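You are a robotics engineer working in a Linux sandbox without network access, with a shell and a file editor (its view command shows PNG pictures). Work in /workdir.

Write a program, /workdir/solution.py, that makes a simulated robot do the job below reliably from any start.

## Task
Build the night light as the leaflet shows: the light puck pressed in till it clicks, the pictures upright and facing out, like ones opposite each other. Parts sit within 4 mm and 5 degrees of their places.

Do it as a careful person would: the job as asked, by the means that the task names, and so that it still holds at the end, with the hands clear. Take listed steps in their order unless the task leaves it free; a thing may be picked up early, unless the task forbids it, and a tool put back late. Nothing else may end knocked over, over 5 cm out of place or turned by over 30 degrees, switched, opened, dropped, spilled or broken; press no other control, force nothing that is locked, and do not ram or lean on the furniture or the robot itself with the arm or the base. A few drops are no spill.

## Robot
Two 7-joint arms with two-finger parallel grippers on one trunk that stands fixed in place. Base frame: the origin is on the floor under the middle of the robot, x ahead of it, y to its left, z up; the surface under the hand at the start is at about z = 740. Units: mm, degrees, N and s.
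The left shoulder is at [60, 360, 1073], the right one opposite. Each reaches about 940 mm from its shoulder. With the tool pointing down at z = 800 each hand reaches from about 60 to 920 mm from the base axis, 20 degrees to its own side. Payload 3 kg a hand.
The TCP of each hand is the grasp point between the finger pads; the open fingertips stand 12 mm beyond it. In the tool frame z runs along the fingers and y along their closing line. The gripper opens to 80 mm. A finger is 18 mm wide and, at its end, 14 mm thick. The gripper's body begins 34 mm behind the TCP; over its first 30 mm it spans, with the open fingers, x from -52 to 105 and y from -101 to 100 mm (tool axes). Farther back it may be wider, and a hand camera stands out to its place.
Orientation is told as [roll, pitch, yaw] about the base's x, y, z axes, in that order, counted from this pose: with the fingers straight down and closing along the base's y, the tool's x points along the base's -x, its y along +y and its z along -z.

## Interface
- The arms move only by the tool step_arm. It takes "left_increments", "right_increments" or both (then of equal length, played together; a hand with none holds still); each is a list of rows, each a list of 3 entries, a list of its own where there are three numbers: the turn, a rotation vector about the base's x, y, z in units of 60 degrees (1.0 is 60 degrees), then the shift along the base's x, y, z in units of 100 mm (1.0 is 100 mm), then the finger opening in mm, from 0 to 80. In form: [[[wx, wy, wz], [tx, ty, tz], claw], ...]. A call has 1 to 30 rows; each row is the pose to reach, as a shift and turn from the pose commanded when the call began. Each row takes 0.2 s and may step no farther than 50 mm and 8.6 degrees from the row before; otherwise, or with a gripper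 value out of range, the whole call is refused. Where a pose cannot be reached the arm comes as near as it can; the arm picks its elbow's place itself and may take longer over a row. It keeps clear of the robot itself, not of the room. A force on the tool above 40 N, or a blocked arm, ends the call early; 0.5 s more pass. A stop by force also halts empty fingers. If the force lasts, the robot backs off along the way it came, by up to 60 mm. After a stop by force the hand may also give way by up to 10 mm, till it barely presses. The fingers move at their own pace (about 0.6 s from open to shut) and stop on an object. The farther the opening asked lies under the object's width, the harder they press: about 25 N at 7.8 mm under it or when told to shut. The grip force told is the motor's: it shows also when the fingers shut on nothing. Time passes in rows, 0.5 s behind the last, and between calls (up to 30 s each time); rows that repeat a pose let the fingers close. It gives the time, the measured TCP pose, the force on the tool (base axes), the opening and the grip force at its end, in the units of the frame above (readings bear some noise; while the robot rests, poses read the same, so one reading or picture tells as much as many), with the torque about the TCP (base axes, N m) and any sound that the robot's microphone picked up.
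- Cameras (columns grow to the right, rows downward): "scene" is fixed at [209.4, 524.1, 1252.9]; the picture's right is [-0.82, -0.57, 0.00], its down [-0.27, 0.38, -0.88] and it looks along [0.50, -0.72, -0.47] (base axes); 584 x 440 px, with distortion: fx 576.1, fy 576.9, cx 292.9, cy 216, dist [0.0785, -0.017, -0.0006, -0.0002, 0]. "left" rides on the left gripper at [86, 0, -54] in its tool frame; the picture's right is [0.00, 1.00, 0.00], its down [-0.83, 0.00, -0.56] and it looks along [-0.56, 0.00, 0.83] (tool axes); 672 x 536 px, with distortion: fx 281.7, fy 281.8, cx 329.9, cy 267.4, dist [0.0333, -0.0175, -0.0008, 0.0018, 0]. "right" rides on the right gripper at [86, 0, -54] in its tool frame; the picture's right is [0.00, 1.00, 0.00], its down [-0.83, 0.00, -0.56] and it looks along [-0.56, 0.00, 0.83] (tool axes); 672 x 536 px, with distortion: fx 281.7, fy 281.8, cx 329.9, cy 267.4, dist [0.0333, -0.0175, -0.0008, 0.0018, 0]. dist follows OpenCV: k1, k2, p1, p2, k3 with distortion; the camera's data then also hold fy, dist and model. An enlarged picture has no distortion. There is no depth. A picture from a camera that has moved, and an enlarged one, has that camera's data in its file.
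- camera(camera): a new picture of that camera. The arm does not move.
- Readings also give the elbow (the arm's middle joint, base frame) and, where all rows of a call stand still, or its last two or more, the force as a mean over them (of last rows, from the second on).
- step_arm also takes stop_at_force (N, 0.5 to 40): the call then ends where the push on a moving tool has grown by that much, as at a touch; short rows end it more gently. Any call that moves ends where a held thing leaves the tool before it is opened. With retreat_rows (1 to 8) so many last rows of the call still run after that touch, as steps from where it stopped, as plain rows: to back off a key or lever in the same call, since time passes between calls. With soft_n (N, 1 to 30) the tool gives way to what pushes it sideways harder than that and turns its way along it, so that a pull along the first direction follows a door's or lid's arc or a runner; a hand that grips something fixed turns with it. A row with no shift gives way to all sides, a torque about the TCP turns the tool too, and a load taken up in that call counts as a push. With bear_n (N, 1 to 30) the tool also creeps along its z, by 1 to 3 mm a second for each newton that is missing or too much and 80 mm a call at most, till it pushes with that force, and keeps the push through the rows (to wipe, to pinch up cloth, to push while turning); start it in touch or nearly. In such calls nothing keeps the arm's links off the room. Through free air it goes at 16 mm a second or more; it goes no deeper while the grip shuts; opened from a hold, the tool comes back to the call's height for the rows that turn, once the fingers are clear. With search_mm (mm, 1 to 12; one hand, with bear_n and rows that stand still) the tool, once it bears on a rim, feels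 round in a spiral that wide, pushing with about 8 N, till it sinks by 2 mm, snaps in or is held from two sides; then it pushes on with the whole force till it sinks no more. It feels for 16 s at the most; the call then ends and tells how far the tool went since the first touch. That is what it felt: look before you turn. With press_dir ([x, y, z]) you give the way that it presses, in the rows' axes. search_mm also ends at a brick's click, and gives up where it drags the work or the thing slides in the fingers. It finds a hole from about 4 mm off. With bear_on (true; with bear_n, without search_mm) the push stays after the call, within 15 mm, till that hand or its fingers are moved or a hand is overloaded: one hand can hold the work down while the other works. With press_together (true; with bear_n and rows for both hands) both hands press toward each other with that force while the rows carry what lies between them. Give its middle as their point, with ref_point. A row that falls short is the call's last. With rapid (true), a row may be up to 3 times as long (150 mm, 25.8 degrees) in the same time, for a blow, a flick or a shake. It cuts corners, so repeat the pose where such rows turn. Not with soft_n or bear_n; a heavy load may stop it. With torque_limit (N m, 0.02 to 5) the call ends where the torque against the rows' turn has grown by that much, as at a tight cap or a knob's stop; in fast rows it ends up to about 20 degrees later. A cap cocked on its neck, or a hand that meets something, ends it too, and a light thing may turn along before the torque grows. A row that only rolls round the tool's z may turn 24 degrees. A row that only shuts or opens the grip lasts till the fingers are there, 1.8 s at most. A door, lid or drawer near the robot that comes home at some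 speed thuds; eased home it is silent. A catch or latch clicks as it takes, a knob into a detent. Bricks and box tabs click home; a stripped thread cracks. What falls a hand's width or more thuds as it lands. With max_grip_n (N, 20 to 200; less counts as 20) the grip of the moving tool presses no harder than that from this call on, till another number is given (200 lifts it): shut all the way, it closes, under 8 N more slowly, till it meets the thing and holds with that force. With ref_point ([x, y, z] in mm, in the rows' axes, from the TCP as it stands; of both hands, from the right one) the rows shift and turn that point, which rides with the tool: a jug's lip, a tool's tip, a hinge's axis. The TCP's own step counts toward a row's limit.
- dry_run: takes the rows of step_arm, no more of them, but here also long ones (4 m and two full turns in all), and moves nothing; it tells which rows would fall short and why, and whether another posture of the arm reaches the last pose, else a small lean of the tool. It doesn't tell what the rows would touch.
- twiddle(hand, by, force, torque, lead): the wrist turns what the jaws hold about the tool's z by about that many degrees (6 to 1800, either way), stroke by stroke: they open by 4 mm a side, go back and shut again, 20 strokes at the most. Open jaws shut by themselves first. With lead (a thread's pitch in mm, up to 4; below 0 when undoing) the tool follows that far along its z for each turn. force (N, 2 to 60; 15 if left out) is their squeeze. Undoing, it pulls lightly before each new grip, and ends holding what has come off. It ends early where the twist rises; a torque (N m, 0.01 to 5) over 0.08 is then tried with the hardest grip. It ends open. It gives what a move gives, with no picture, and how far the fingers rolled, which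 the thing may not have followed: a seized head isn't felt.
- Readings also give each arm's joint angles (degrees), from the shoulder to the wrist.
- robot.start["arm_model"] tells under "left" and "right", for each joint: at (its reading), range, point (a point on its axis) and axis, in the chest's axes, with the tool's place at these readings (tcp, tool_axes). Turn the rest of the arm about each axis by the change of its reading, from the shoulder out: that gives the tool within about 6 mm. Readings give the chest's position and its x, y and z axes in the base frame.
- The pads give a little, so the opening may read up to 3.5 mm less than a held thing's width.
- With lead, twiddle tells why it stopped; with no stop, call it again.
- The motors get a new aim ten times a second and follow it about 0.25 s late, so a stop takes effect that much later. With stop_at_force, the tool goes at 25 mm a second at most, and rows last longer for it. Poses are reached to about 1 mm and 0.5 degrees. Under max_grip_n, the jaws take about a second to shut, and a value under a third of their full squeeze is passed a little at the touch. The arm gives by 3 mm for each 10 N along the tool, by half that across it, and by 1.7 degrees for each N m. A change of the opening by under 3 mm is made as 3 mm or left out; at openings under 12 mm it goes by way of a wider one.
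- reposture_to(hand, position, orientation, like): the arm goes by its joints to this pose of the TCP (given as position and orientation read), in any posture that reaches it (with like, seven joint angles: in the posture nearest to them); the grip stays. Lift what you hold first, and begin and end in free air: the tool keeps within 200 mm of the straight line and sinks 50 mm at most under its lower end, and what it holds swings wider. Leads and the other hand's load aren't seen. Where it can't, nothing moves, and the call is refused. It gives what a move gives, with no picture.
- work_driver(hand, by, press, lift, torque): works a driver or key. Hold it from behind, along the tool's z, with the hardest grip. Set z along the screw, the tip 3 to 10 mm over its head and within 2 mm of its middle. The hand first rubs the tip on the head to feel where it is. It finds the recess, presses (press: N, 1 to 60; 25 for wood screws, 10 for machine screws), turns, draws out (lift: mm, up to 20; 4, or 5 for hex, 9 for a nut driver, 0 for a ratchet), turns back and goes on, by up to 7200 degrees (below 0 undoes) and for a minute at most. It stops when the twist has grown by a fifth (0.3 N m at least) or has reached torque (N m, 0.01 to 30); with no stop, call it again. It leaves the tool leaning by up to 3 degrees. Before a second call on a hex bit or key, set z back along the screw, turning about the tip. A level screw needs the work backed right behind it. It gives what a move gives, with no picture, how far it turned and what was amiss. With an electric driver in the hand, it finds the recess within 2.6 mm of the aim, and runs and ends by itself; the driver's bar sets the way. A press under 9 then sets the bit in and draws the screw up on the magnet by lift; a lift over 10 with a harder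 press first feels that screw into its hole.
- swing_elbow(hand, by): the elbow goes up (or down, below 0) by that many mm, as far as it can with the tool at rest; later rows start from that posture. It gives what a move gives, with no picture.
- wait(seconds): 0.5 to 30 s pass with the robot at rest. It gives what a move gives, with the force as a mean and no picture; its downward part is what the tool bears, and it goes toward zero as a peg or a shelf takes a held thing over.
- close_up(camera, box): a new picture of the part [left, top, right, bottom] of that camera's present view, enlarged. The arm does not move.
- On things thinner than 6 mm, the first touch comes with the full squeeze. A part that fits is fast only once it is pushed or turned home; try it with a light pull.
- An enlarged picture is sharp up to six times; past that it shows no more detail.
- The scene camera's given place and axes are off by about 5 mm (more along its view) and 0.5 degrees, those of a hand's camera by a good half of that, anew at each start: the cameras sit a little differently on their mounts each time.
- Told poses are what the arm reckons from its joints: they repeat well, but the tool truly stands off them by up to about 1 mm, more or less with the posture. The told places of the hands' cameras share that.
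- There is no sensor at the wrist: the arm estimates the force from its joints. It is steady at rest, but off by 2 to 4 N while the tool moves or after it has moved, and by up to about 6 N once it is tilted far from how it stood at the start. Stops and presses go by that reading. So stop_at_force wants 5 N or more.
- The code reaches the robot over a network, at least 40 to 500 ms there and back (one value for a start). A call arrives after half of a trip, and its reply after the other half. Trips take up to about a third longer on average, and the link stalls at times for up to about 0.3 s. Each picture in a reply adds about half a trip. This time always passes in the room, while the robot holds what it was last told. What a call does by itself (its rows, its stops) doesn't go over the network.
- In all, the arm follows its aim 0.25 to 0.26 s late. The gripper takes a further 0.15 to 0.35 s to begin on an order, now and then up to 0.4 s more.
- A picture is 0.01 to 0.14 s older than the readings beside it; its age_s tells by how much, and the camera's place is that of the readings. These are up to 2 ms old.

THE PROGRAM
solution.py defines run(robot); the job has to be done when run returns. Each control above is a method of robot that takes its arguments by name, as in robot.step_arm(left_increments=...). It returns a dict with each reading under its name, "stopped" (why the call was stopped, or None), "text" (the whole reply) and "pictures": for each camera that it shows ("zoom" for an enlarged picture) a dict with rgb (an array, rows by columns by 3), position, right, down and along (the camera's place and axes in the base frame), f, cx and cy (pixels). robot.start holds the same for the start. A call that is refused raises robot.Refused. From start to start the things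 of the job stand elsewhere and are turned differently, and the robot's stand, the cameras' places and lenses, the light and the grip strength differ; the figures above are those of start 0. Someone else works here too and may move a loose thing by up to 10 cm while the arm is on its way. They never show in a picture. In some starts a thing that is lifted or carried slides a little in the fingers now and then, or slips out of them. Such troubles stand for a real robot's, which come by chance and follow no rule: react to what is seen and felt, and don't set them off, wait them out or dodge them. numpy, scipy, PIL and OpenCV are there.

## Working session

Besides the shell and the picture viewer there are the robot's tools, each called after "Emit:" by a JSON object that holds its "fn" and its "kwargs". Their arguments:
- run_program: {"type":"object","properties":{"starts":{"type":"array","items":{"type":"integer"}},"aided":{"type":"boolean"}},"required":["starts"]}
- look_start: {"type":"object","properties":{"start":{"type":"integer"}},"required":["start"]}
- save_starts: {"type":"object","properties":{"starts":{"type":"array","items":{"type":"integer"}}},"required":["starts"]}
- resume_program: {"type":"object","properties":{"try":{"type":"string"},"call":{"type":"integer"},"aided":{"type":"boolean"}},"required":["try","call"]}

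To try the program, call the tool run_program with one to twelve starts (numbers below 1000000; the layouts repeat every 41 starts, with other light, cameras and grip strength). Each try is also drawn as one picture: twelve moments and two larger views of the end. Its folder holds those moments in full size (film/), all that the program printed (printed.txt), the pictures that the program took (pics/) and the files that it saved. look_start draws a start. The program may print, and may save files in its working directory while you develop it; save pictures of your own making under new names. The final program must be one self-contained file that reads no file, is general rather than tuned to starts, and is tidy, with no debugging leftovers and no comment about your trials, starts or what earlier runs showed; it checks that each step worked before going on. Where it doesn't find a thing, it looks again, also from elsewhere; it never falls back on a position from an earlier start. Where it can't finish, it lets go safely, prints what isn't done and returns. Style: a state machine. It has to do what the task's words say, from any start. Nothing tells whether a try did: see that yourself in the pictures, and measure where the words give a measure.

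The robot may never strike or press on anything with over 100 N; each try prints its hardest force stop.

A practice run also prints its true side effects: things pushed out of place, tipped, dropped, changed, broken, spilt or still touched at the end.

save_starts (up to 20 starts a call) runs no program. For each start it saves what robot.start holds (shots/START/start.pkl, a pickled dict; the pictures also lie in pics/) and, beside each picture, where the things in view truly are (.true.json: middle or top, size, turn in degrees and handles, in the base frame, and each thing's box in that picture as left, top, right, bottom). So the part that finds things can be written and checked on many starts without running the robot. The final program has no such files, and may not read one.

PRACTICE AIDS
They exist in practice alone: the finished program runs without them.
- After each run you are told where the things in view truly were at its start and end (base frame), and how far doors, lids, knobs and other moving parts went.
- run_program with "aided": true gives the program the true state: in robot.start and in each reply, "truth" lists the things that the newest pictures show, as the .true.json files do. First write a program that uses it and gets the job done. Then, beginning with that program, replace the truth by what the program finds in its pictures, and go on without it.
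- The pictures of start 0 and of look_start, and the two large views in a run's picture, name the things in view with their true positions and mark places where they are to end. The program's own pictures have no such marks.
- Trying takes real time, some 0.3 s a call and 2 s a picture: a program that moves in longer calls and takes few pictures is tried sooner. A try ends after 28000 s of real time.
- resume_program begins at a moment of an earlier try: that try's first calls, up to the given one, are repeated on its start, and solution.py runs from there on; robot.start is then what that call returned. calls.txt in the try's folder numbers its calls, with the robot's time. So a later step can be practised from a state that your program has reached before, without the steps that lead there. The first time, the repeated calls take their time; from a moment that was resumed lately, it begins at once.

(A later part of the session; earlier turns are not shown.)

Emit:
{"fn": "run_program", "kwargs": {"starts": [7205,7206,7209,7210,7211,7212,7213,7214], "aided": true}}

```text
start 7205: the program ran to its end; ended at 759 s after 505 calls; force stops 0; side effects: none; picture: runs/059_start7205/film.png
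truly, at the start (base frame, mm): lamp base middle [611.0, -74.0, 750.0], turned 142.0 degrees; yellow diffuser middle [581.0, 62.0, 772.0], turned 175.0 degrees; lamp post middle [681.0, 197.0, 794.0], turned -85.0 degrees; lamp post middle [685.0, 153.0, 794.0], turned -85.0 degrees; lamp post middle [689.0, 109.0, 794.0], turned -85.0 degrees; lamp post middle [693.0, 65.0, 794.0], turned -85.0 degrees; whale panel middle [713.0, -307.0, 785.0], turned -106.0 degrees; jellyfish panel middle [668.0, -295.0, 785.0], turned -106.0 degrees; jellyfish panel middle [580.0, -270.0, 785.0], turned -106.0 degrees; whale panel middle [624.0, -282.0, 785.0], turned -106.0 degrees; lamp roof middle [614.0, -402.0, 768.0], turned -106.0 degrees; light puck middle [589.0, 162.0, 761.0], turned -85.0 degrees; beige lamp tray middle [632.0, 126.0, 749.0], turned -85.0 degrees; green lamp tray middle [628.0, -352.0, 751.0], turned -106.0 degrees
truly, at the end (base frame, mm): lamp base middle [618.0, -102.0, 750.0], turned 126.0 degrees; yellow diffuser middle [618.0, -101.0, 800.0], turned 166.0 degrees; lamp post middle [628.0, -41.0, 796.0], turned -144.0 degrees; lamp post middle [557.0, -92.0, 796.0], turned -55.0 degrees; lamp post middle [680.0, -112.0, 796.0], turned -55.0 degrees; lamp post middle [608.0, -163.0, 796.0], turned -54.0 degrees; whale panel middle [654.0, -76.0, 801.0], turned 126.0 degrees; jellyfish panel middle [593.0, -65.0, 801.0], turned -145.0 degrees; jellyfish panel middle [644.0, -137.0, 801.0], turned 35.0 degrees; whale panel middle [582.0, -128.0, 801.0], turned -54.0 degrees; lamp roof middle [619.0, -102.0, 863.0], turned -145.0 degrees; green lamp tray middle [626.0, -352.0, 751.0], turned -104.0 degrees
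MAKE_ROOM: the base is not where it was
  !![283] r [ 629.6 -276.6  933.2] [ 0.1  0.1 74.8] F [ 0.8  1.1 -2.3] o 8.1 0.1   thud q [ 23  15 -15 121   6  45 -70]
CARRY: DROPPED panel u 0.50
SEEK panel [ 582.4 -265.3  760.3] tilt 90 true ([584.0, -265.0, 763.0], 90)
GRIP right width 78.0 at [15.  0. 12.] z [-0.9  0.   0.3] slant 19
  !![394] r [ 556.5 -260.5  948. ] [ -1.6 -19.  -15.8] F [ 1.   1.7 -1.6] o 19.1 0.1  stopped in row 4 (right hand): the held thing left the tool; the commanded pose is now the measured one  q [ -2  -1  14 145 -27  22  51]
HAND_OVER: the right hand lost its part
SEEK panel [ 624.  -192.2  790.8] tilt 81 true ([626.0, -193.0, 794.0], 80)
GRIP right width 3 at [ -0. -21.  27.] z [ 0.  1. -0.] slant 10
The night light is built.

start 7206: the program ran to its end; ended at 880 s after 473 calls; force stops 0; side effects: none; picture: runs/059_start7206/film.png
truly, at the start (base frame, mm): lamp base middle [706.0, 32.0, 750.0], turned -116.0 degrees; yellow diffuser middle [599.0, 170.0, 772.0], turned -151.0 degrees; lamp post middle [690.0, 290.0, 794.0], turned -94.0 degrees; lamp post middle [687.0, 247.0, 794.0], turned -94.0 degrees; lamp post middle [683.0, 203.0, 794.0], turned -94.0 degrees; lamp post middle [680.0, 159.0, 794.0], turned -94.0 degrees; whale panel middle [700.0, -137.0, 785.0], turned -87.0 degrees; jellyfish panel middle [654.0, -139.0, 785.0], turned -87.0 degrees; jellyfish panel middle [562.0, -143.0, 785.0], turned -87.0 degrees; whale panel middle [608.0, -141.0, 785.0], turned -87.0 degrees; lamp roof middle [636.0, -258.0, 768.0], turned -87.0 degrees; light puck middle [570.0, 285.0, 761.0], turned -23.0 degrees; green lamp tray middle [634.0, -206.0, 751.0], turned -87.0 degrees; beige lamp tray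 middle [630.0, 228.0, 749.0], turned -94.0 degrees
truly, at the end (base frame, mm): lamp base middle [694.0, 21.0, 750.0], turned -140.0 degrees; yellow diffuser middle [695.0, 22.0, 800.0], turned -157.0 degrees; lamp post middle [700.0, 83.0, 796.0], turned -140.0 degrees; lamp post middle [632.0, 27.0, 796.0], turned -51.0 degrees; lamp post middle [757.0, 15.0, 796.0], turned -49.0 degrees; lamp post middle [689.0, -41.0, 796.0], turned -50.0 degrees; whale panel middle [701.0, -137.0, 785.0], turned -88.0 degrees; jellyfish panel middle [677.0, -138.0, 794.0], turned -88.0 degrees; jellyfish panel middle [723.0, -12.0, 801.0], turned 39.0 degrees; whale panel middle [660.0, -7.0, 801.0], turned -50.0 degrees; lamp roof middle [636.0, -258.0, 768.0], turned -88.0 degrees; light puck middle [694.0, 21.0, 771.0], turned -28.0 degrees; beige lamp tray middle [630.0, 228.0, 749.0], turned -94.0 degrees; green lamp tray middle [634.0, -206.0, 751.0], turned -88.0 degrees
CARRY: DROPPED panel u 0.52
SEEK panel [ 678.5 -139.2  794.3] tilt 34 true ([677.0, -138.0, 794.0], 34)
PICK_UP: there is no room for the fingers at the panel
SEEK panel [ 678.3 -139.4  794.1] tilt 34 true ([677.0, -138.0, 794.0], 34)
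PICK_UP: there is no room for the fingers at the panel
SEEK panel [ 678.6 -139.2  794.6] tilt 35 true ([677.0, -138.0, 794.0], 34)
PICK_UP: there is no room for the fingers at the panel
SEEK panel [ 678.3 -139.4  793.6] tilt 34 true ([677.0, -138.0, 794.0], 34)
PICK_UP: there is no room for the fingers at the panel
SEEK panel [ 677.5 -139.   794.6] tilt 34 true ([677.0, -138.0, 794.0], 34)
Not fitted: panel, panel, roof

start 7209: the program ran to its end; ended at 905 s after 490 calls; force stops 0; side effects: none; picture: runs/059_start7209/film.png
truly, at the start (base frame, mm): lamp base middle [704.0, -187.0, 750.0], turned -166.0 degrees; yellow diffuser middle [614.0, 29.0, 772.0], turned 159.0 degrees; lamp post middle [742.0, 142.0, 794.0], turned -94.0 degrees; lamp post middle [739.0, 98.0, 794.0], turned -94.0 degrees; lamp post middle [736.0, 55.0, 794.0], turned -94.0 degrees; lamp post middle [733.0, 11.0, 794.0], turned -94.0 degrees; whale panel middle [765.0, -341.0, 785.0], turned -83.0 degrees; jellyfish panel middle [720.0, -347.0, 785.0], turned -83.0 degrees; jellyfish panel middle [628.0, -359.0, 785.0], turned -83.0 degrees; whale panel middle [674.0, -353.0, 785.0], turned -83.0 degrees; lamp roof middle [712.0, -467.0, 768.0], turned -83.0 degrees; light puck middle [629.0, 122.0, 761.0], turned -117.0 degrees; green lamp tray middle [705.0, -416.0, 751.0], turned -83.0 degrees; beige lamp tray middle [683.0, 80.0, 749.0], turned -94.0 degrees
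truly, at the end (base frame, mm): lamp base middle [614.0, -107.0, 750.0], turned -165.0 degrees; yellow diffuser middle [614.0, -107.0, 800.0], turned 159.0 degrees; lamp post middle [560.0, -76.0, 796.0], turned -76.0 degrees; lamp post middle [583.0, -161.0, 796.0], turned 16.0 degrees; lamp post middle [646.0, -54.0, 796.0], turned 15.0 degrees; lamp post middle [668.0, -139.0, 796.0], turned 15.0 degrees; whale panel middle [603.0, -66.0, 801.0], turned -165.0 degrees; jellyfish panel middle [572.0, -119.0, 801.0], turned -75.0 degrees; jellyfish panel middle [609.0, -223.0, 741.0], turned -86.0 degrees; whale panel middle [626.0, -150.0, 801.0], turned 15.0 degrees; lamp roof middle [713.0, -467.0, 768.0], turned -83.0 degrees; green lamp tray middle [707.0, -415.0, 751.0], turned -83.0 degrees
CARRY: DROPPED panel u 0.89
SEEK panel [ 609.9 -222.7  741.2] tilt 90 true ([609.0, -223.0, 741.0], 90)
PICK_UP: there is no room for the fingers at the panel
SEEK panel [ 609.6 -222.8  741.9] tilt 91 true ([609.0, -223.0, 741.0], 90)
PICK_UP: there is no room for the fingers at the panel
SEEK panel [ 609.8 -222.8  742.1] tilt 90 true ([609.0, -223.0, 741.0], 90)
PICK_UP: there is no room for the fingers at the panel
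SEEK panel [ 609.3 -222.9  742.2] tilt 90 true ([609.0, -223.0, 741.0], 90)
PICK_UP: there is no room for the fingers at the panel
SEEK panel [ 609.5 -222.9  741.9] tilt 90 true ([609.0, -223.0, 741.0], 90)
Not fitted: panel, roof

start 7210: the program ran to its end; ended at 913 s after 403 calls; force stops 0; side effects: none; picture: runs/059_start7210/film.png
truly, at the start (base frame, mm): lamp base middle [798.0, -58.0, 750.0], turned -103.0 degrees; yellow diffuser middle [666.0, 103.0, 772.0], turned -136.0 degrees; lamp post middle [786.0, 246.0, 794.0], turned -90.0 degrees; lamp post middle [786.0, 202.0, 794.0], turned -90.0 degrees; lamp post middle [786.0, 158.0, 794.0], turned -90.0 degrees; lamp post middle [786.0, 114.0, 794.0], turned -90.0 degrees; whale panel middle [808.0, -201.0, 785.0], turned -87.0 degrees; jellyfish panel middle [763.0, -203.0, 785.0], turned -87.0 degrees; jellyfish panel middle [671.0, -208.0, 785.0], turned -87.0 degrees; whale panel middle [717.0, -206.0, 785.0], turned -87.0 degrees; lamp roof middle [746.0, -322.0, 768.0], turned -87.0 degrees; light puck middle [691.0, 220.0, 761.0], turned -90.0 degrees; beige lamp tray middle [731.0, 180.0, 749.0], turned -90.0 degrees; green lamp tray middle [743.0, -270.0, 751.0], turned -87.0 degrees
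truly, at the end (base frame, mm): lamp base middle [691.0, -4.0, 750.0], turned -103.0 degrees; yellow diffuser middle [691.0, -4.0, 800.0], turned -135.0 degrees; lamp post middle [658.0, 48.0, 796.0], turned -103.0 degrees; lamp post middle [638.0, -37.0, 796.0], turned -14.0 degrees; lamp post middle [744.0, 28.0, 796.0], turned -13.0 degrees; lamp post middle [724.0, -57.0, 796.0], turned -13.0 degrees; whale panel middle [808.0, -201.0, 785.0], turned -87.0 degrees; jellyfish panel middle [763.0, -203.0, 785.0], turned -87.0 degrees; jellyfish panel middle [695.0, -240.0, 796.0], turned -86.0 degrees; whale panel middle [718.0, -206.0, 785.0], turned -87.0 degrees; lamp roof middle [746.0, -322.0, 768.0], turned -87.0 degrees; light puck middle [691.0, -4.0, 771.0], turned -88.0 degrees
MAKE_ROOM: the base is not where it was
CARRY: DROPPED panel u 0.05
SEEK panel [ 670.1 -208.1  786. ] tilt 0 true ([695.0, -240.0, 796.0], 36)
SEEK: the panel was not made out
SEEK panel [ 670.1 -208.1  786. ] tilt 0 true ([695.0, -240.0, 796.0], 36)
SEEK: the panel was not made out
SEEK panel [ 670.1 -208.1  786. ] tilt 0 true ([695.0, -240.0, 796.0], 36)
SEEK: the panel was not made out
SEEK panel [ 670.1 -208.1  786. ] tilt 0 true ([695.0, -240.0, 796.0], 36)
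SEEK: the panel was not made out
SEEK panel [ 657.7 -203.3  785.5] tilt 0 true ([695.0, -240.0, 796.0], 36)
SEEK: the panel was not made out
Not fitted: panel, panel, panel, panel, roof

start 7211: the program ran to its end; ended at 956 s after 467 calls; force stops 0; side effects: none; picture: runs/059_start7211/film.png
truly, at the start (base frame, mm): lamp base middle [775.0, 8.0, 750.0], turned -40.0 degrees; yellow diffuser middle [672.0, 205.0, 772.0], turned 2.0 degrees; lamp post middle [786.0, 296.0, 794.0], turned -90.0 degrees; lamp post middle [786.0, 252.0, 794.0], turned -90.0 degrees; lamp post middle [786.0, 208.0, 794.0], turned -90.0 degrees; lamp post middle [786.0, 164.0, 794.0], turned -90.0 degrees; whale panel middle [811.0, -185.0, 785.0], turned -81.0 degrees; jellyfish panel middle [765.0, -193.0, 785.0], turned -81.0 degrees; jellyfish panel middle [674.0, -208.0, 785.0], turned -81.0 degrees; whale panel middle [720.0, -201.0, 785.0], turned -81.0 degrees; lamp roof middle [762.0, -313.0, 768.0], turned -81.0 degrees; light puck middle [680.0, 266.0, 761.0], turned -135.0 degrees; green lamp tray middle [753.0, -262.0, 751.0], turned -81.0 degrees
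truly, at the end (base frame, mm): lamp base middle [707.0, 8.0, 750.0], turned -40.0 degrees; yellow diffuser middle [707.0, 8.0, 800.0], turned -8.0 degrees; lamp post middle [701.0, 70.0, 796.0], turned -130.0 degrees; lamp post middle [645.0, 3.0, 796.0], turned -40.0 degrees; lamp post middle [769.0, 14.0, 796.0], turned -40.0 degrees; lamp post middle [712.0, -54.0, 796.0], turned -40.0 degrees; whale panel middle [735.0, 42.0, 801.0], turned 140.0 degrees; jellyfish panel middle [766.0, -193.0, 785.0], turned -81.0 degrees; jellyfish panel middle [741.0, -20.0, 801.0], turned 50.0 degrees; whale panel middle [742.0, -196.0, 794.0], turned -81.0 degrees; lamp roof middle [762.0, -313.0, 768.0], turned -81.0 degrees; light puck middle [707.0, 8.0, 771.0], turned -146.0 degrees
CARRY: DROPPED panel u 0.20
SEEK panel [ 741.2 -197.6  793.5] tilt 34 true ([741.0, -197.0, 794.0], 34)
PICK_UP: there is no room for the fingers at the panel
SEEK panel [ 740.6 -197.8  793.9] tilt 35 true ([741.0, -197.0, 794.0], 34)
PICK_UP: there is no room for the fingers at the panel
SEEK panel [ 740.5 -197.4  793.2] tilt 35 true ([741.0, -197.0, 794.0], 34)
PICK_UP: there is no room for the fingers at the panel
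SEEK panel [ 742.  -198.2  795.5] tilt 35 true ([741.0, -197.0, 794.0], 34)
GRIP right width 78.0 at [-15.   0.  12.] z [ 0.9 -0.  -0.3] slant 36
SEEK panel [ 741.7 -198.2  793.4] tilt 35 true ([742.0, -196.0, 794.0], 34)
Not fitted: panel, panel, roof

start 7212: the program ran to its end; ended at 615 s after 425 calls; force stops 0; side effects: none; picture: runs/059_start7212/film.png
truly, at the start (base frame, mm): lamp base middle [608.0, -66.0, 750.0], turned -61.0 degrees; yellow diffuser middle [624.0, 56.0, 772.0], turned -118.0 degrees; lamp post middle [686.0, 196.0, 794.0], turned -90.0 degrees; lamp post middle [686.0, 152.0, 794.0], turned -90.0 degrees; lamp post middle [686.0, 108.0, 794.0], turned -90.0 degrees; lamp post middle [686.0, 64.0, 794.0], turned -90.0 degrees; whale panel middle [705.0, -294.0, 785.0], turned -92.0 degrees; jellyfish panel middle [659.0, -292.0, 785.0], turned -92.0 degrees; jellyfish panel middle [567.0, -288.0, 785.0], turned -92.0 degrees; whale panel middle [613.0, -290.0, 785.0], turned -92.0 degrees; lamp roof middle [632.0, -409.0, 768.0], turned -92.0 degrees; light puck middle [584.0, 120.0, 761.0], turned -166.0 degrees; green lamp tray middle [634.0, -357.0, 751.0], turned -92.0 degrees; beige lamp tray middle [631.0, 130.0, 749.0], turned -90.0 degrees
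truly, at the end (base frame, mm): lamp base middle [610.0, -68.0, 750.0], turned -62.0 degrees; yellow diffuser middle [610.0, -68.0, 800.0], turned 166.0 degrees; lamp post middle [550.0, -50.0, 796.0], turned -152.0 degrees; lamp post middle [592.0, -128.0, 796.0], turned -62.0 degrees; lamp post middle [628.0, -8.0, 796.0], turned -62.0 degrees; lamp post middle [669.0, -86.0, 796.0], turned -62.0 degrees; whale panel middle [589.0, -29.0, 801.0], turned -151.0 degrees; jellyfish panel middle [572.0, -89.0, 801.0], turned -61.0 degrees; jellyfish panel middle [649.0, -47.0, 801.0], turned 119.0 degrees; whale panel middle [631.0, -107.0, 801.0], turned 28.0 degrees; lamp roof middle [610.0, -69.0, 862.0], turned -152.0 degrees; light puck middle [610.0, -68.0, 771.0], turned -165.0 degrees; green lamp tray middle [633.0, -357.0, 751.0], turned -93.0 degrees
  !![247] r [ 619.1 -226.8  946.2] [ 0.3  0.3 87.1] F [ 0.2  0.1 -2.1] o 8.0 0.1   thud q [ -5  14  19 120  -7  47 -69]
CARRY: DROPPED panel u 0.95
SEEK panel [ 639.  -183.4  742. ] tilt 90 true ([639.0, -183.0, 741.0], 90)
GRIP right width 78.0 at [15. -0. 27.] z [-1.  0. -0.] slant 1
The night light is built.

start 7213: the program ran to its end; ended at 1073 s after 518 calls; force stops 0; side effects: none; picture: runs/059_start7213/film.png
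truly, at the start (base frame, mm): lamp base middle [751.0, -60.0, 750.0], turned 92.0 degrees; yellow diffuser middle [672.0, 120.0, 772.0], turned 171.0 degrees; lamp post middle [736.0, 196.0, 794.0], turned -90.0 degrees; lamp post middle [736.0, 152.0, 794.0], turned -90.0 degrees; lamp post middle [736.0, 108.0, 794.0], turned -90.0 degrees; lamp post middle [736.0, 64.0, 794.0], turned -90.0 degrees; whale panel middle [772.0, -248.0, 785.0], turned -90.0 degrees; jellyfish panel middle [726.0, -248.0, 785.0], turned -90.0 degrees; jellyfish panel middle [635.0, -248.0, 785.0], turned -90.0 degrees; whale panel middle [681.0, -248.0, 785.0], turned -90.0 degrees; lamp roof middle [704.0, -366.0, 768.0], turned -90.0 degrees; light puck middle [641.0, 170.0, 761.0], turned -90.0 degrees; green lamp tray middle [704.0, -314.0, 751.0], turned -90.0 degrees; beige lamp tray middle [681.0, 130.0, 749.0], turned -90.0 degrees
truly, at the end (base frame, mm): lamp base middle [664.0, -41.0, 750.0], turned 91.0 degrees; yellow diffuser middle [665.0, -42.0, 800.0], turned 172.0 degrees; lamp post middle [619.0, 2.0, 796.0], turned -89.0 degrees; lamp post middle [621.0, -86.0, 796.0], turned 2.0 degrees; lamp post middle [707.0, 3.0, 796.0], turned 1.0 degrees; lamp post middle [709.0, -85.0, 796.0], turned 0.0 degrees; whale panel middle [835.0, -483.0, 741.0], turned 171.0 degrees; jellyfish panel middle [620.0, -41.0, 801.0], turned -89.0 degrees; jellyfish panel middle [708.0, -40.0, 801.0], turned 91.0 degrees; whale panel middle [665.0, -85.0, 801.0], turned 0.0 degrees; lamp roof middle [705.0, -366.0, 768.0], turned -90.0 degrees; light puck middle [664.0, -41.0, 771.0], turned -90.0 degrees; green lamp tray middle [705.0, -314.0, 751.0], turned -89.0 degrees
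  !![341] r [ 769.  -244.9  934.5] [-0.4  0.3 90.8] F [-0.6 -0.4 -0.9] o 8.0 0.1   thud q [-15  42  32  83 -24  61 -69]
CARRY: DROPPED panel u 0.04
SEEK panel [ 772.9 -246.   785.6] tilt 0 true ([665.0, -85.0, 801.0], 0)
SEEK: the panel was not made out
SEEK panel [ 689.  -347.7  753.4] tilt 90 true ([835.0, -483.0, 741.0], 90)
solution.py:902: RuntimeWarning: Mean of empty slice.
  return max(("pink", "blue"), key=lambda colour: likeness(colour, rgb)[seen].sum()), darker[seen].mean() > 0.12
  ret = ret.dtype.type(ret / rcount)
PICK_UP: there is no room for the fingers at the panel
SEEK panel [ 689.4 -348.   753. ] tilt 90 true ([835.0, -483.0, 741.0], 90)
PICK_UP: there is no room for the fingers at the panel
SEEK panel [ 688.8 -348.1  745.4] tilt 89 true ([835.0, -483.0, 741.0], 90)
PICK_UP: there is no room for the fingers at the panel
SEEK panel [ 686.5 -335.   745.9] tilt 86 true ([835.0, -483.0, 741.0], 90)
PICK_UP: there is no room for the fingers at the panel
Not fitted: panel, roof

start 7214: the program ran to its end; ended at 735 s after 432 calls; force stops 0; side effects: none; picture: runs/059_start7214/film.png
truly, at the start (base frame, mm): lamp base middle [650.0, 43.0, 750.0], turned 38.0 degrees; yellow diffuser middle [649.0, 263.0, 772.0], turned -131.0 degrees; lamp post middle [736.0, 346.0, 794.0], turned -90.0 degrees; lamp post middle [736.0, 302.0, 794.0], turned -90.0 degrees; lamp post middle [736.0, 258.0, 794.0], turned -90.0 degrees; lamp post middle [736.0, 214.0, 794.0], turned -90.0 degrees; whale panel middle [771.0, -131.0, 785.0], turned -97.0 degrees; jellyfish panel middle [726.0, -126.0, 785.0], turned -97.0 degrees; jellyfish panel middle [634.0, -115.0, 785.0], turned -97.0 degrees; whale panel middle [680.0, -120.0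, 785.0], turned -97.0 degrees; lamp roof middle [689.0, -240.0, 768.0], turned -97.0 degrees; light puck middle [641.0, 320.0, 761.0], turned -90.0 degrees; beige lamp tray middle [681.0, 280.0, 749.0], turned -90.0 degrees; green lamp tray middle [695.0, -189.0, 751.0], turned -97.0 degrees
truly, at the end (base frame, mm): lamp base middle [650.0, 43.0, 750.0], turned 38.0 degrees; yellow diffuser middle [650.0, 43.0, 800.0], turned -139.0 degrees; lamp post middle [588.0, 51.0, 796.0], turned -142.0 degrees; lamp post middle [643.0, -18.0, 796.0], turned -52.0 degrees; lamp post middle [657.0, 105.0, 796.0], turned -52.0 degrees; lamp post middle [712.0, 36.0, 796.0], turned -52.0 degrees; whale panel middle [820.0, 109.0, 741.0], turned -5.0 degrees; jellyfish panel middle [616.0, 17.0, 801.0], turned -51.0 degrees; jellyfish panel middle [685.0, 71.0, 801.0], turned 128.0 degrees; whale panel middle [678.0, 9.0, 801.0], turned 38.0 degrees; lamp roof middle [688.0, -240.0, 768.0], turned -97.0 degrees; light puck middle [650.0, 43.0, 771.0], turned -95.0 degrees; beige lamp tray middle [681.0, 280.0, 749.0], turned -90.0 degrees
  !![314] r [ 752.6 -108.   945.7] [-0.2 -0.2 83. ] F [ 1.1 -0.9  0.7] o 8.1 0.1   thud q [  9  42  16  76 -12  63 -57]
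CARRY: DROPPED panel u 0.70
SEEK panel [614.6  73.2 801.2] tilt 0 true ([616.0, 17.0, 801.0], 0)
SEEK: the panel was not made out
SEEK panel [619.3  70.2 801.3] tilt 0 true ([616.0, 17.0, 801.0], 0)
SEEK: the panel was not made out
SEEK panel [624.4  72.9 798. ] tilt 0 true ([616.0, 17.0, 801.0], 0)
SEEK: the panel was not made out
SEEK panel [613.3  76.4 800.1] tilt 0 true ([616.0, 17.0, 801.0], 0)
SEEK: the panel was not made out
SEEK panel [614.5  77.2 800.1] tilt 0 true ([616.0, 17.0, 801.0], 0)
SEEK: the panel was not made out
Not fitted: panel, roof
```

```bash
cd /workdir; ls -la . dev src src_v7; wc -l solution.py dev/solution_v7_clean.py; cat build.py
```

```text
.:
total 196
drwxr-xr-x  16 agent agent  4096 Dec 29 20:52 .
drwxr-xr-x  22 root  root   4096 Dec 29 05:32 ..
-rw-r--r--   1 agent agent   263 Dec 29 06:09 build.py
drwxr-xr-x   2 agent agent  4096 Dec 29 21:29 dev
-rw-r--r--   1 agent agent   660 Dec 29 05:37 mont.py
drwxr-xr-x   3 agent agent  4096 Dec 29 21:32 pics
drwxr-xr-x 290 agent agent 12288 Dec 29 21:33 runs
drwxr-xr-x 162 agent agent  4096 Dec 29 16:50 shots
-rw-r--r--   1 agent agent 92408 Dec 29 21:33 solution.py
drwxr-xr-x   2 agent agent  4096 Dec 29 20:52 src
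drwxr-xr-x   2 agent agent  4096 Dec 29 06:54 src_v1
drwxr-xr-x   2 agent agent  4096 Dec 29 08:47 src_v2
drwxr-xr-x   2 agent agent  4096 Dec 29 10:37 src_v3
drwxr-xr-x   2 agent agent  4096 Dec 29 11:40 src_v4
drwxr-xr-x   2 agent agent  4096 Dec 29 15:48 src_v5
drwxr-xr-x   2 agent agent  4096 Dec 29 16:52 src_v6
drwxr-xr-x   2 agent agent  4096 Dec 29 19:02 src_v7
drwxr-xr-x   2 agent agent  4096 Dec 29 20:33 src_v8_wip
drwxr-xr-x   3 agent agent  4096 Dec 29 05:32 start0
-rw-r--r--   1 agent agent 22608 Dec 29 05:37 truth.txt

dev:
total 536
drwxr-xr-x  2 agent agent  4096 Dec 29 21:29 .
drwxr-xr-x 16 agent agent  4096 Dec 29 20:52 ..
-rw-r--r--  1 agent agent  2066 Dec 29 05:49 c1.py
-rw-r--r--  1 agent agent  1702 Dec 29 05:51 c2.py
-rw-r--r--  1 agent agent   953 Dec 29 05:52 c3.py
-rw-r--r--  1 agent agent 13586 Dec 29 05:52 cal.pkl
-rw-r--r--  1 agent agent  2589 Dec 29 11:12 close_test.py
-rw-r--r--  1 agent agent   674 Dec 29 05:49 data.py
-rw-r--r--  1 agent agent   471 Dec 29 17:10 dazzle_left.py
-rw-r--r--  1 agent agent   472 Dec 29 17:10 dazzle_right.py
-rw-r--r--  1 agent agent  3046 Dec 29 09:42 drops.py
-rw-r--r--  1 agent agent   422 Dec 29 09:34 dropset.py
-rw-r--r--  1 agent agent  1592 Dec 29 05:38 e1.py
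-rw-r--r--  1 agent agent  1217 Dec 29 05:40 e2.py
-rw-r--r--  1 agent agent  3253 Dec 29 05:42 e3.py
-rw-r--r--  1 agent agent  1959 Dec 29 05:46 e4.py
-rw-r--r--  1 agent agent  2335 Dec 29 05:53 e5.py
-rw-r--r--  1 agent agent  2712 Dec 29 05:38 explib.py
-rw-r--r--  1 agent agent   666 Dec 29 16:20 expo.py
-rw-r--r--  1 agent agent  1242 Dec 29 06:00 f1.py
-rw-r--r--  1 agent agent  1254 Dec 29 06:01 f2.py
-rw-r--r--  1 agent agent   988 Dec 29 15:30 far_test.py
-rw-r--r--  1 agent agent  1799 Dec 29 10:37 find_test.py
-rw-r--r--  1 agent agent   940 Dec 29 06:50 fits.py
-rw-r--r--  1 agent agent  1993 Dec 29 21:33 flat.py
-rw-r--r--  1 agent agent  1457 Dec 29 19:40 ik.py
-rw-r--r--  1 agent agent  3122 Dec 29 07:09 judge.py
-rw-r--r--  1 agent agent   582 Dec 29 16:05 knocks.py
-rw-r--r--  1 agent agent  1639 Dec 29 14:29 lay.py
-rw-r--r--  1 agent agent  2030 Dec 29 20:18 level.py
-rw-r--r--  1 agent agent  1428 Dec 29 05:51 lib.py
-rw-r--r--  1 agent agent  2480 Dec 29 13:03 lie_test.py
-rw-r--r--  1 agent agent  1359 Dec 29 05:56 m1.py
-rw-r--r--  1 agent agent   732 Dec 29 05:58 m2.py
-rw-r--r--  1 agent agent   885 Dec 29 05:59 m3.py
-rw-r--r--  1 agent agent   649 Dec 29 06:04 m4.py
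-rw-r--r--  1 agent agent  1707 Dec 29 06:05 m5.py
-rw-r--r--  1 agent agent   604 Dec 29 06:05 m6.py
-rw-r--r--  1 agent agent  1770 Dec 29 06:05 m7.py
-rw-r--r--  1 agent agent  2349 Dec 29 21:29 meet.py
-rw-r--r--  1 agent agent  8137 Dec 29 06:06 mounts.pkl
-rw-r--r--  1 agent agent  1125 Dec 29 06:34 moves.py
-rw-r--r--  1 agent agent  1153 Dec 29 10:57 plan_cmp.py
-rw-r--r--  1 agent agent   657 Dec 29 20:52 plan_rescue.py
-rw-r--r--  1 agent agent  3276 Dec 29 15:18 plan_test.py
-rw-r--r--  1 agent agent  2906 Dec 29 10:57 rec.py
-rw-r--r--  1 agent agent  1266 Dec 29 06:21 replay.py
-rw-r--r--  1 agent agent   912 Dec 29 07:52 seg.py
-rw-r--r--  1 agent agent   177 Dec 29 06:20 show.py
-rw-r--r--  1 agent agent  1991 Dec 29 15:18 slide_test.py
-rw-r--r--  1 agent agent  1141 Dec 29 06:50 slides.py
-rw-r--r--  1 agent agent  1846 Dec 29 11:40 slip.py
-rw-r--r--  1 agent agent 60418 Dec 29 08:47 solution_v2.py
-rw-r--r--  1 agent agent 75224 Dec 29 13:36 solution_v4_clean.py
-rw-r--r--  1 agent agent 77343 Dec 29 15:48 solution_v5_clean.py
-rw-r--r--  1 agent agent 79210 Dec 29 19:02 solution_v7_clean.py
-rw-r--r--  1 agent agent   386 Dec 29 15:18 steep.py
-rw-r--r--  1 agent agent   182 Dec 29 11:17 sub.py
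-rw-r--r--  1 agent agent  1132 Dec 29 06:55 t_face.py
-rw-r--r--  1 agent agent  3953 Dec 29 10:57 trace.py
-rw-r--r--  1 agent agent   256 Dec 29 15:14 twist.py

src:
total 104
drwxr-xr-x  2 agent agent  4096 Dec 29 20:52 .
drwxr-xr-x 16 agent agent  4096 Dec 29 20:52 ..
-rw-r--r--  1 agent agent  3090 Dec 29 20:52 10_geometry.py
-rw-r--r--  1 agent agent  6856 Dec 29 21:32 20_shapes.py
-rw-r--r--  1 agent agent 10432 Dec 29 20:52 30_vision.py
-rw-r--r--  1 agent agent  6150 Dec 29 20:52 40_finding.py
-rw-r--r--  1 agent agent  9805 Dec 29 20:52 50_hand.py
-rw-r--r--  1 agent agent 50118 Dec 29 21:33 60_job.py

src_v7:
total 96
drwxr-xr-x  2 agent agent  4096 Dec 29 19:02 .
drwxr-xr-x 16 agent agent  4096 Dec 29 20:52 ..
-rw-r--r--  1 agent agent  2973 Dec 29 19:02 10_geometry.py
-rw-r--r--  1 agent agent  6824 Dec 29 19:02 20_shapes.py
-rw-r--r--  1 agent agent 10432 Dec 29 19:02 30_vision.py
-rw-r--r--  1 agent agent  6150 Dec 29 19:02 40_finding.py
-rw-r--r--  1 agent agent  9805 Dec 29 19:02 50_hand.py
-rw-r--r--  1 agent agent 43019 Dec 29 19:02 60_job.py
  1851 solution.py
  1611 dev/solution_v7_clean.py
  3462 total
import glob,sys
text='\n\n'.join(open(f).read().strip('\n')+'\n' for f in sorted(glob.glob('/workdir/src/*.py')))
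if len(sys.argv)>1:
    for extra in sys.argv[1:]: text+='\n\n'+open(f'/workdir/dev/{extra}.py').read()
open('/workdir/solution.py','w').write(text)
```

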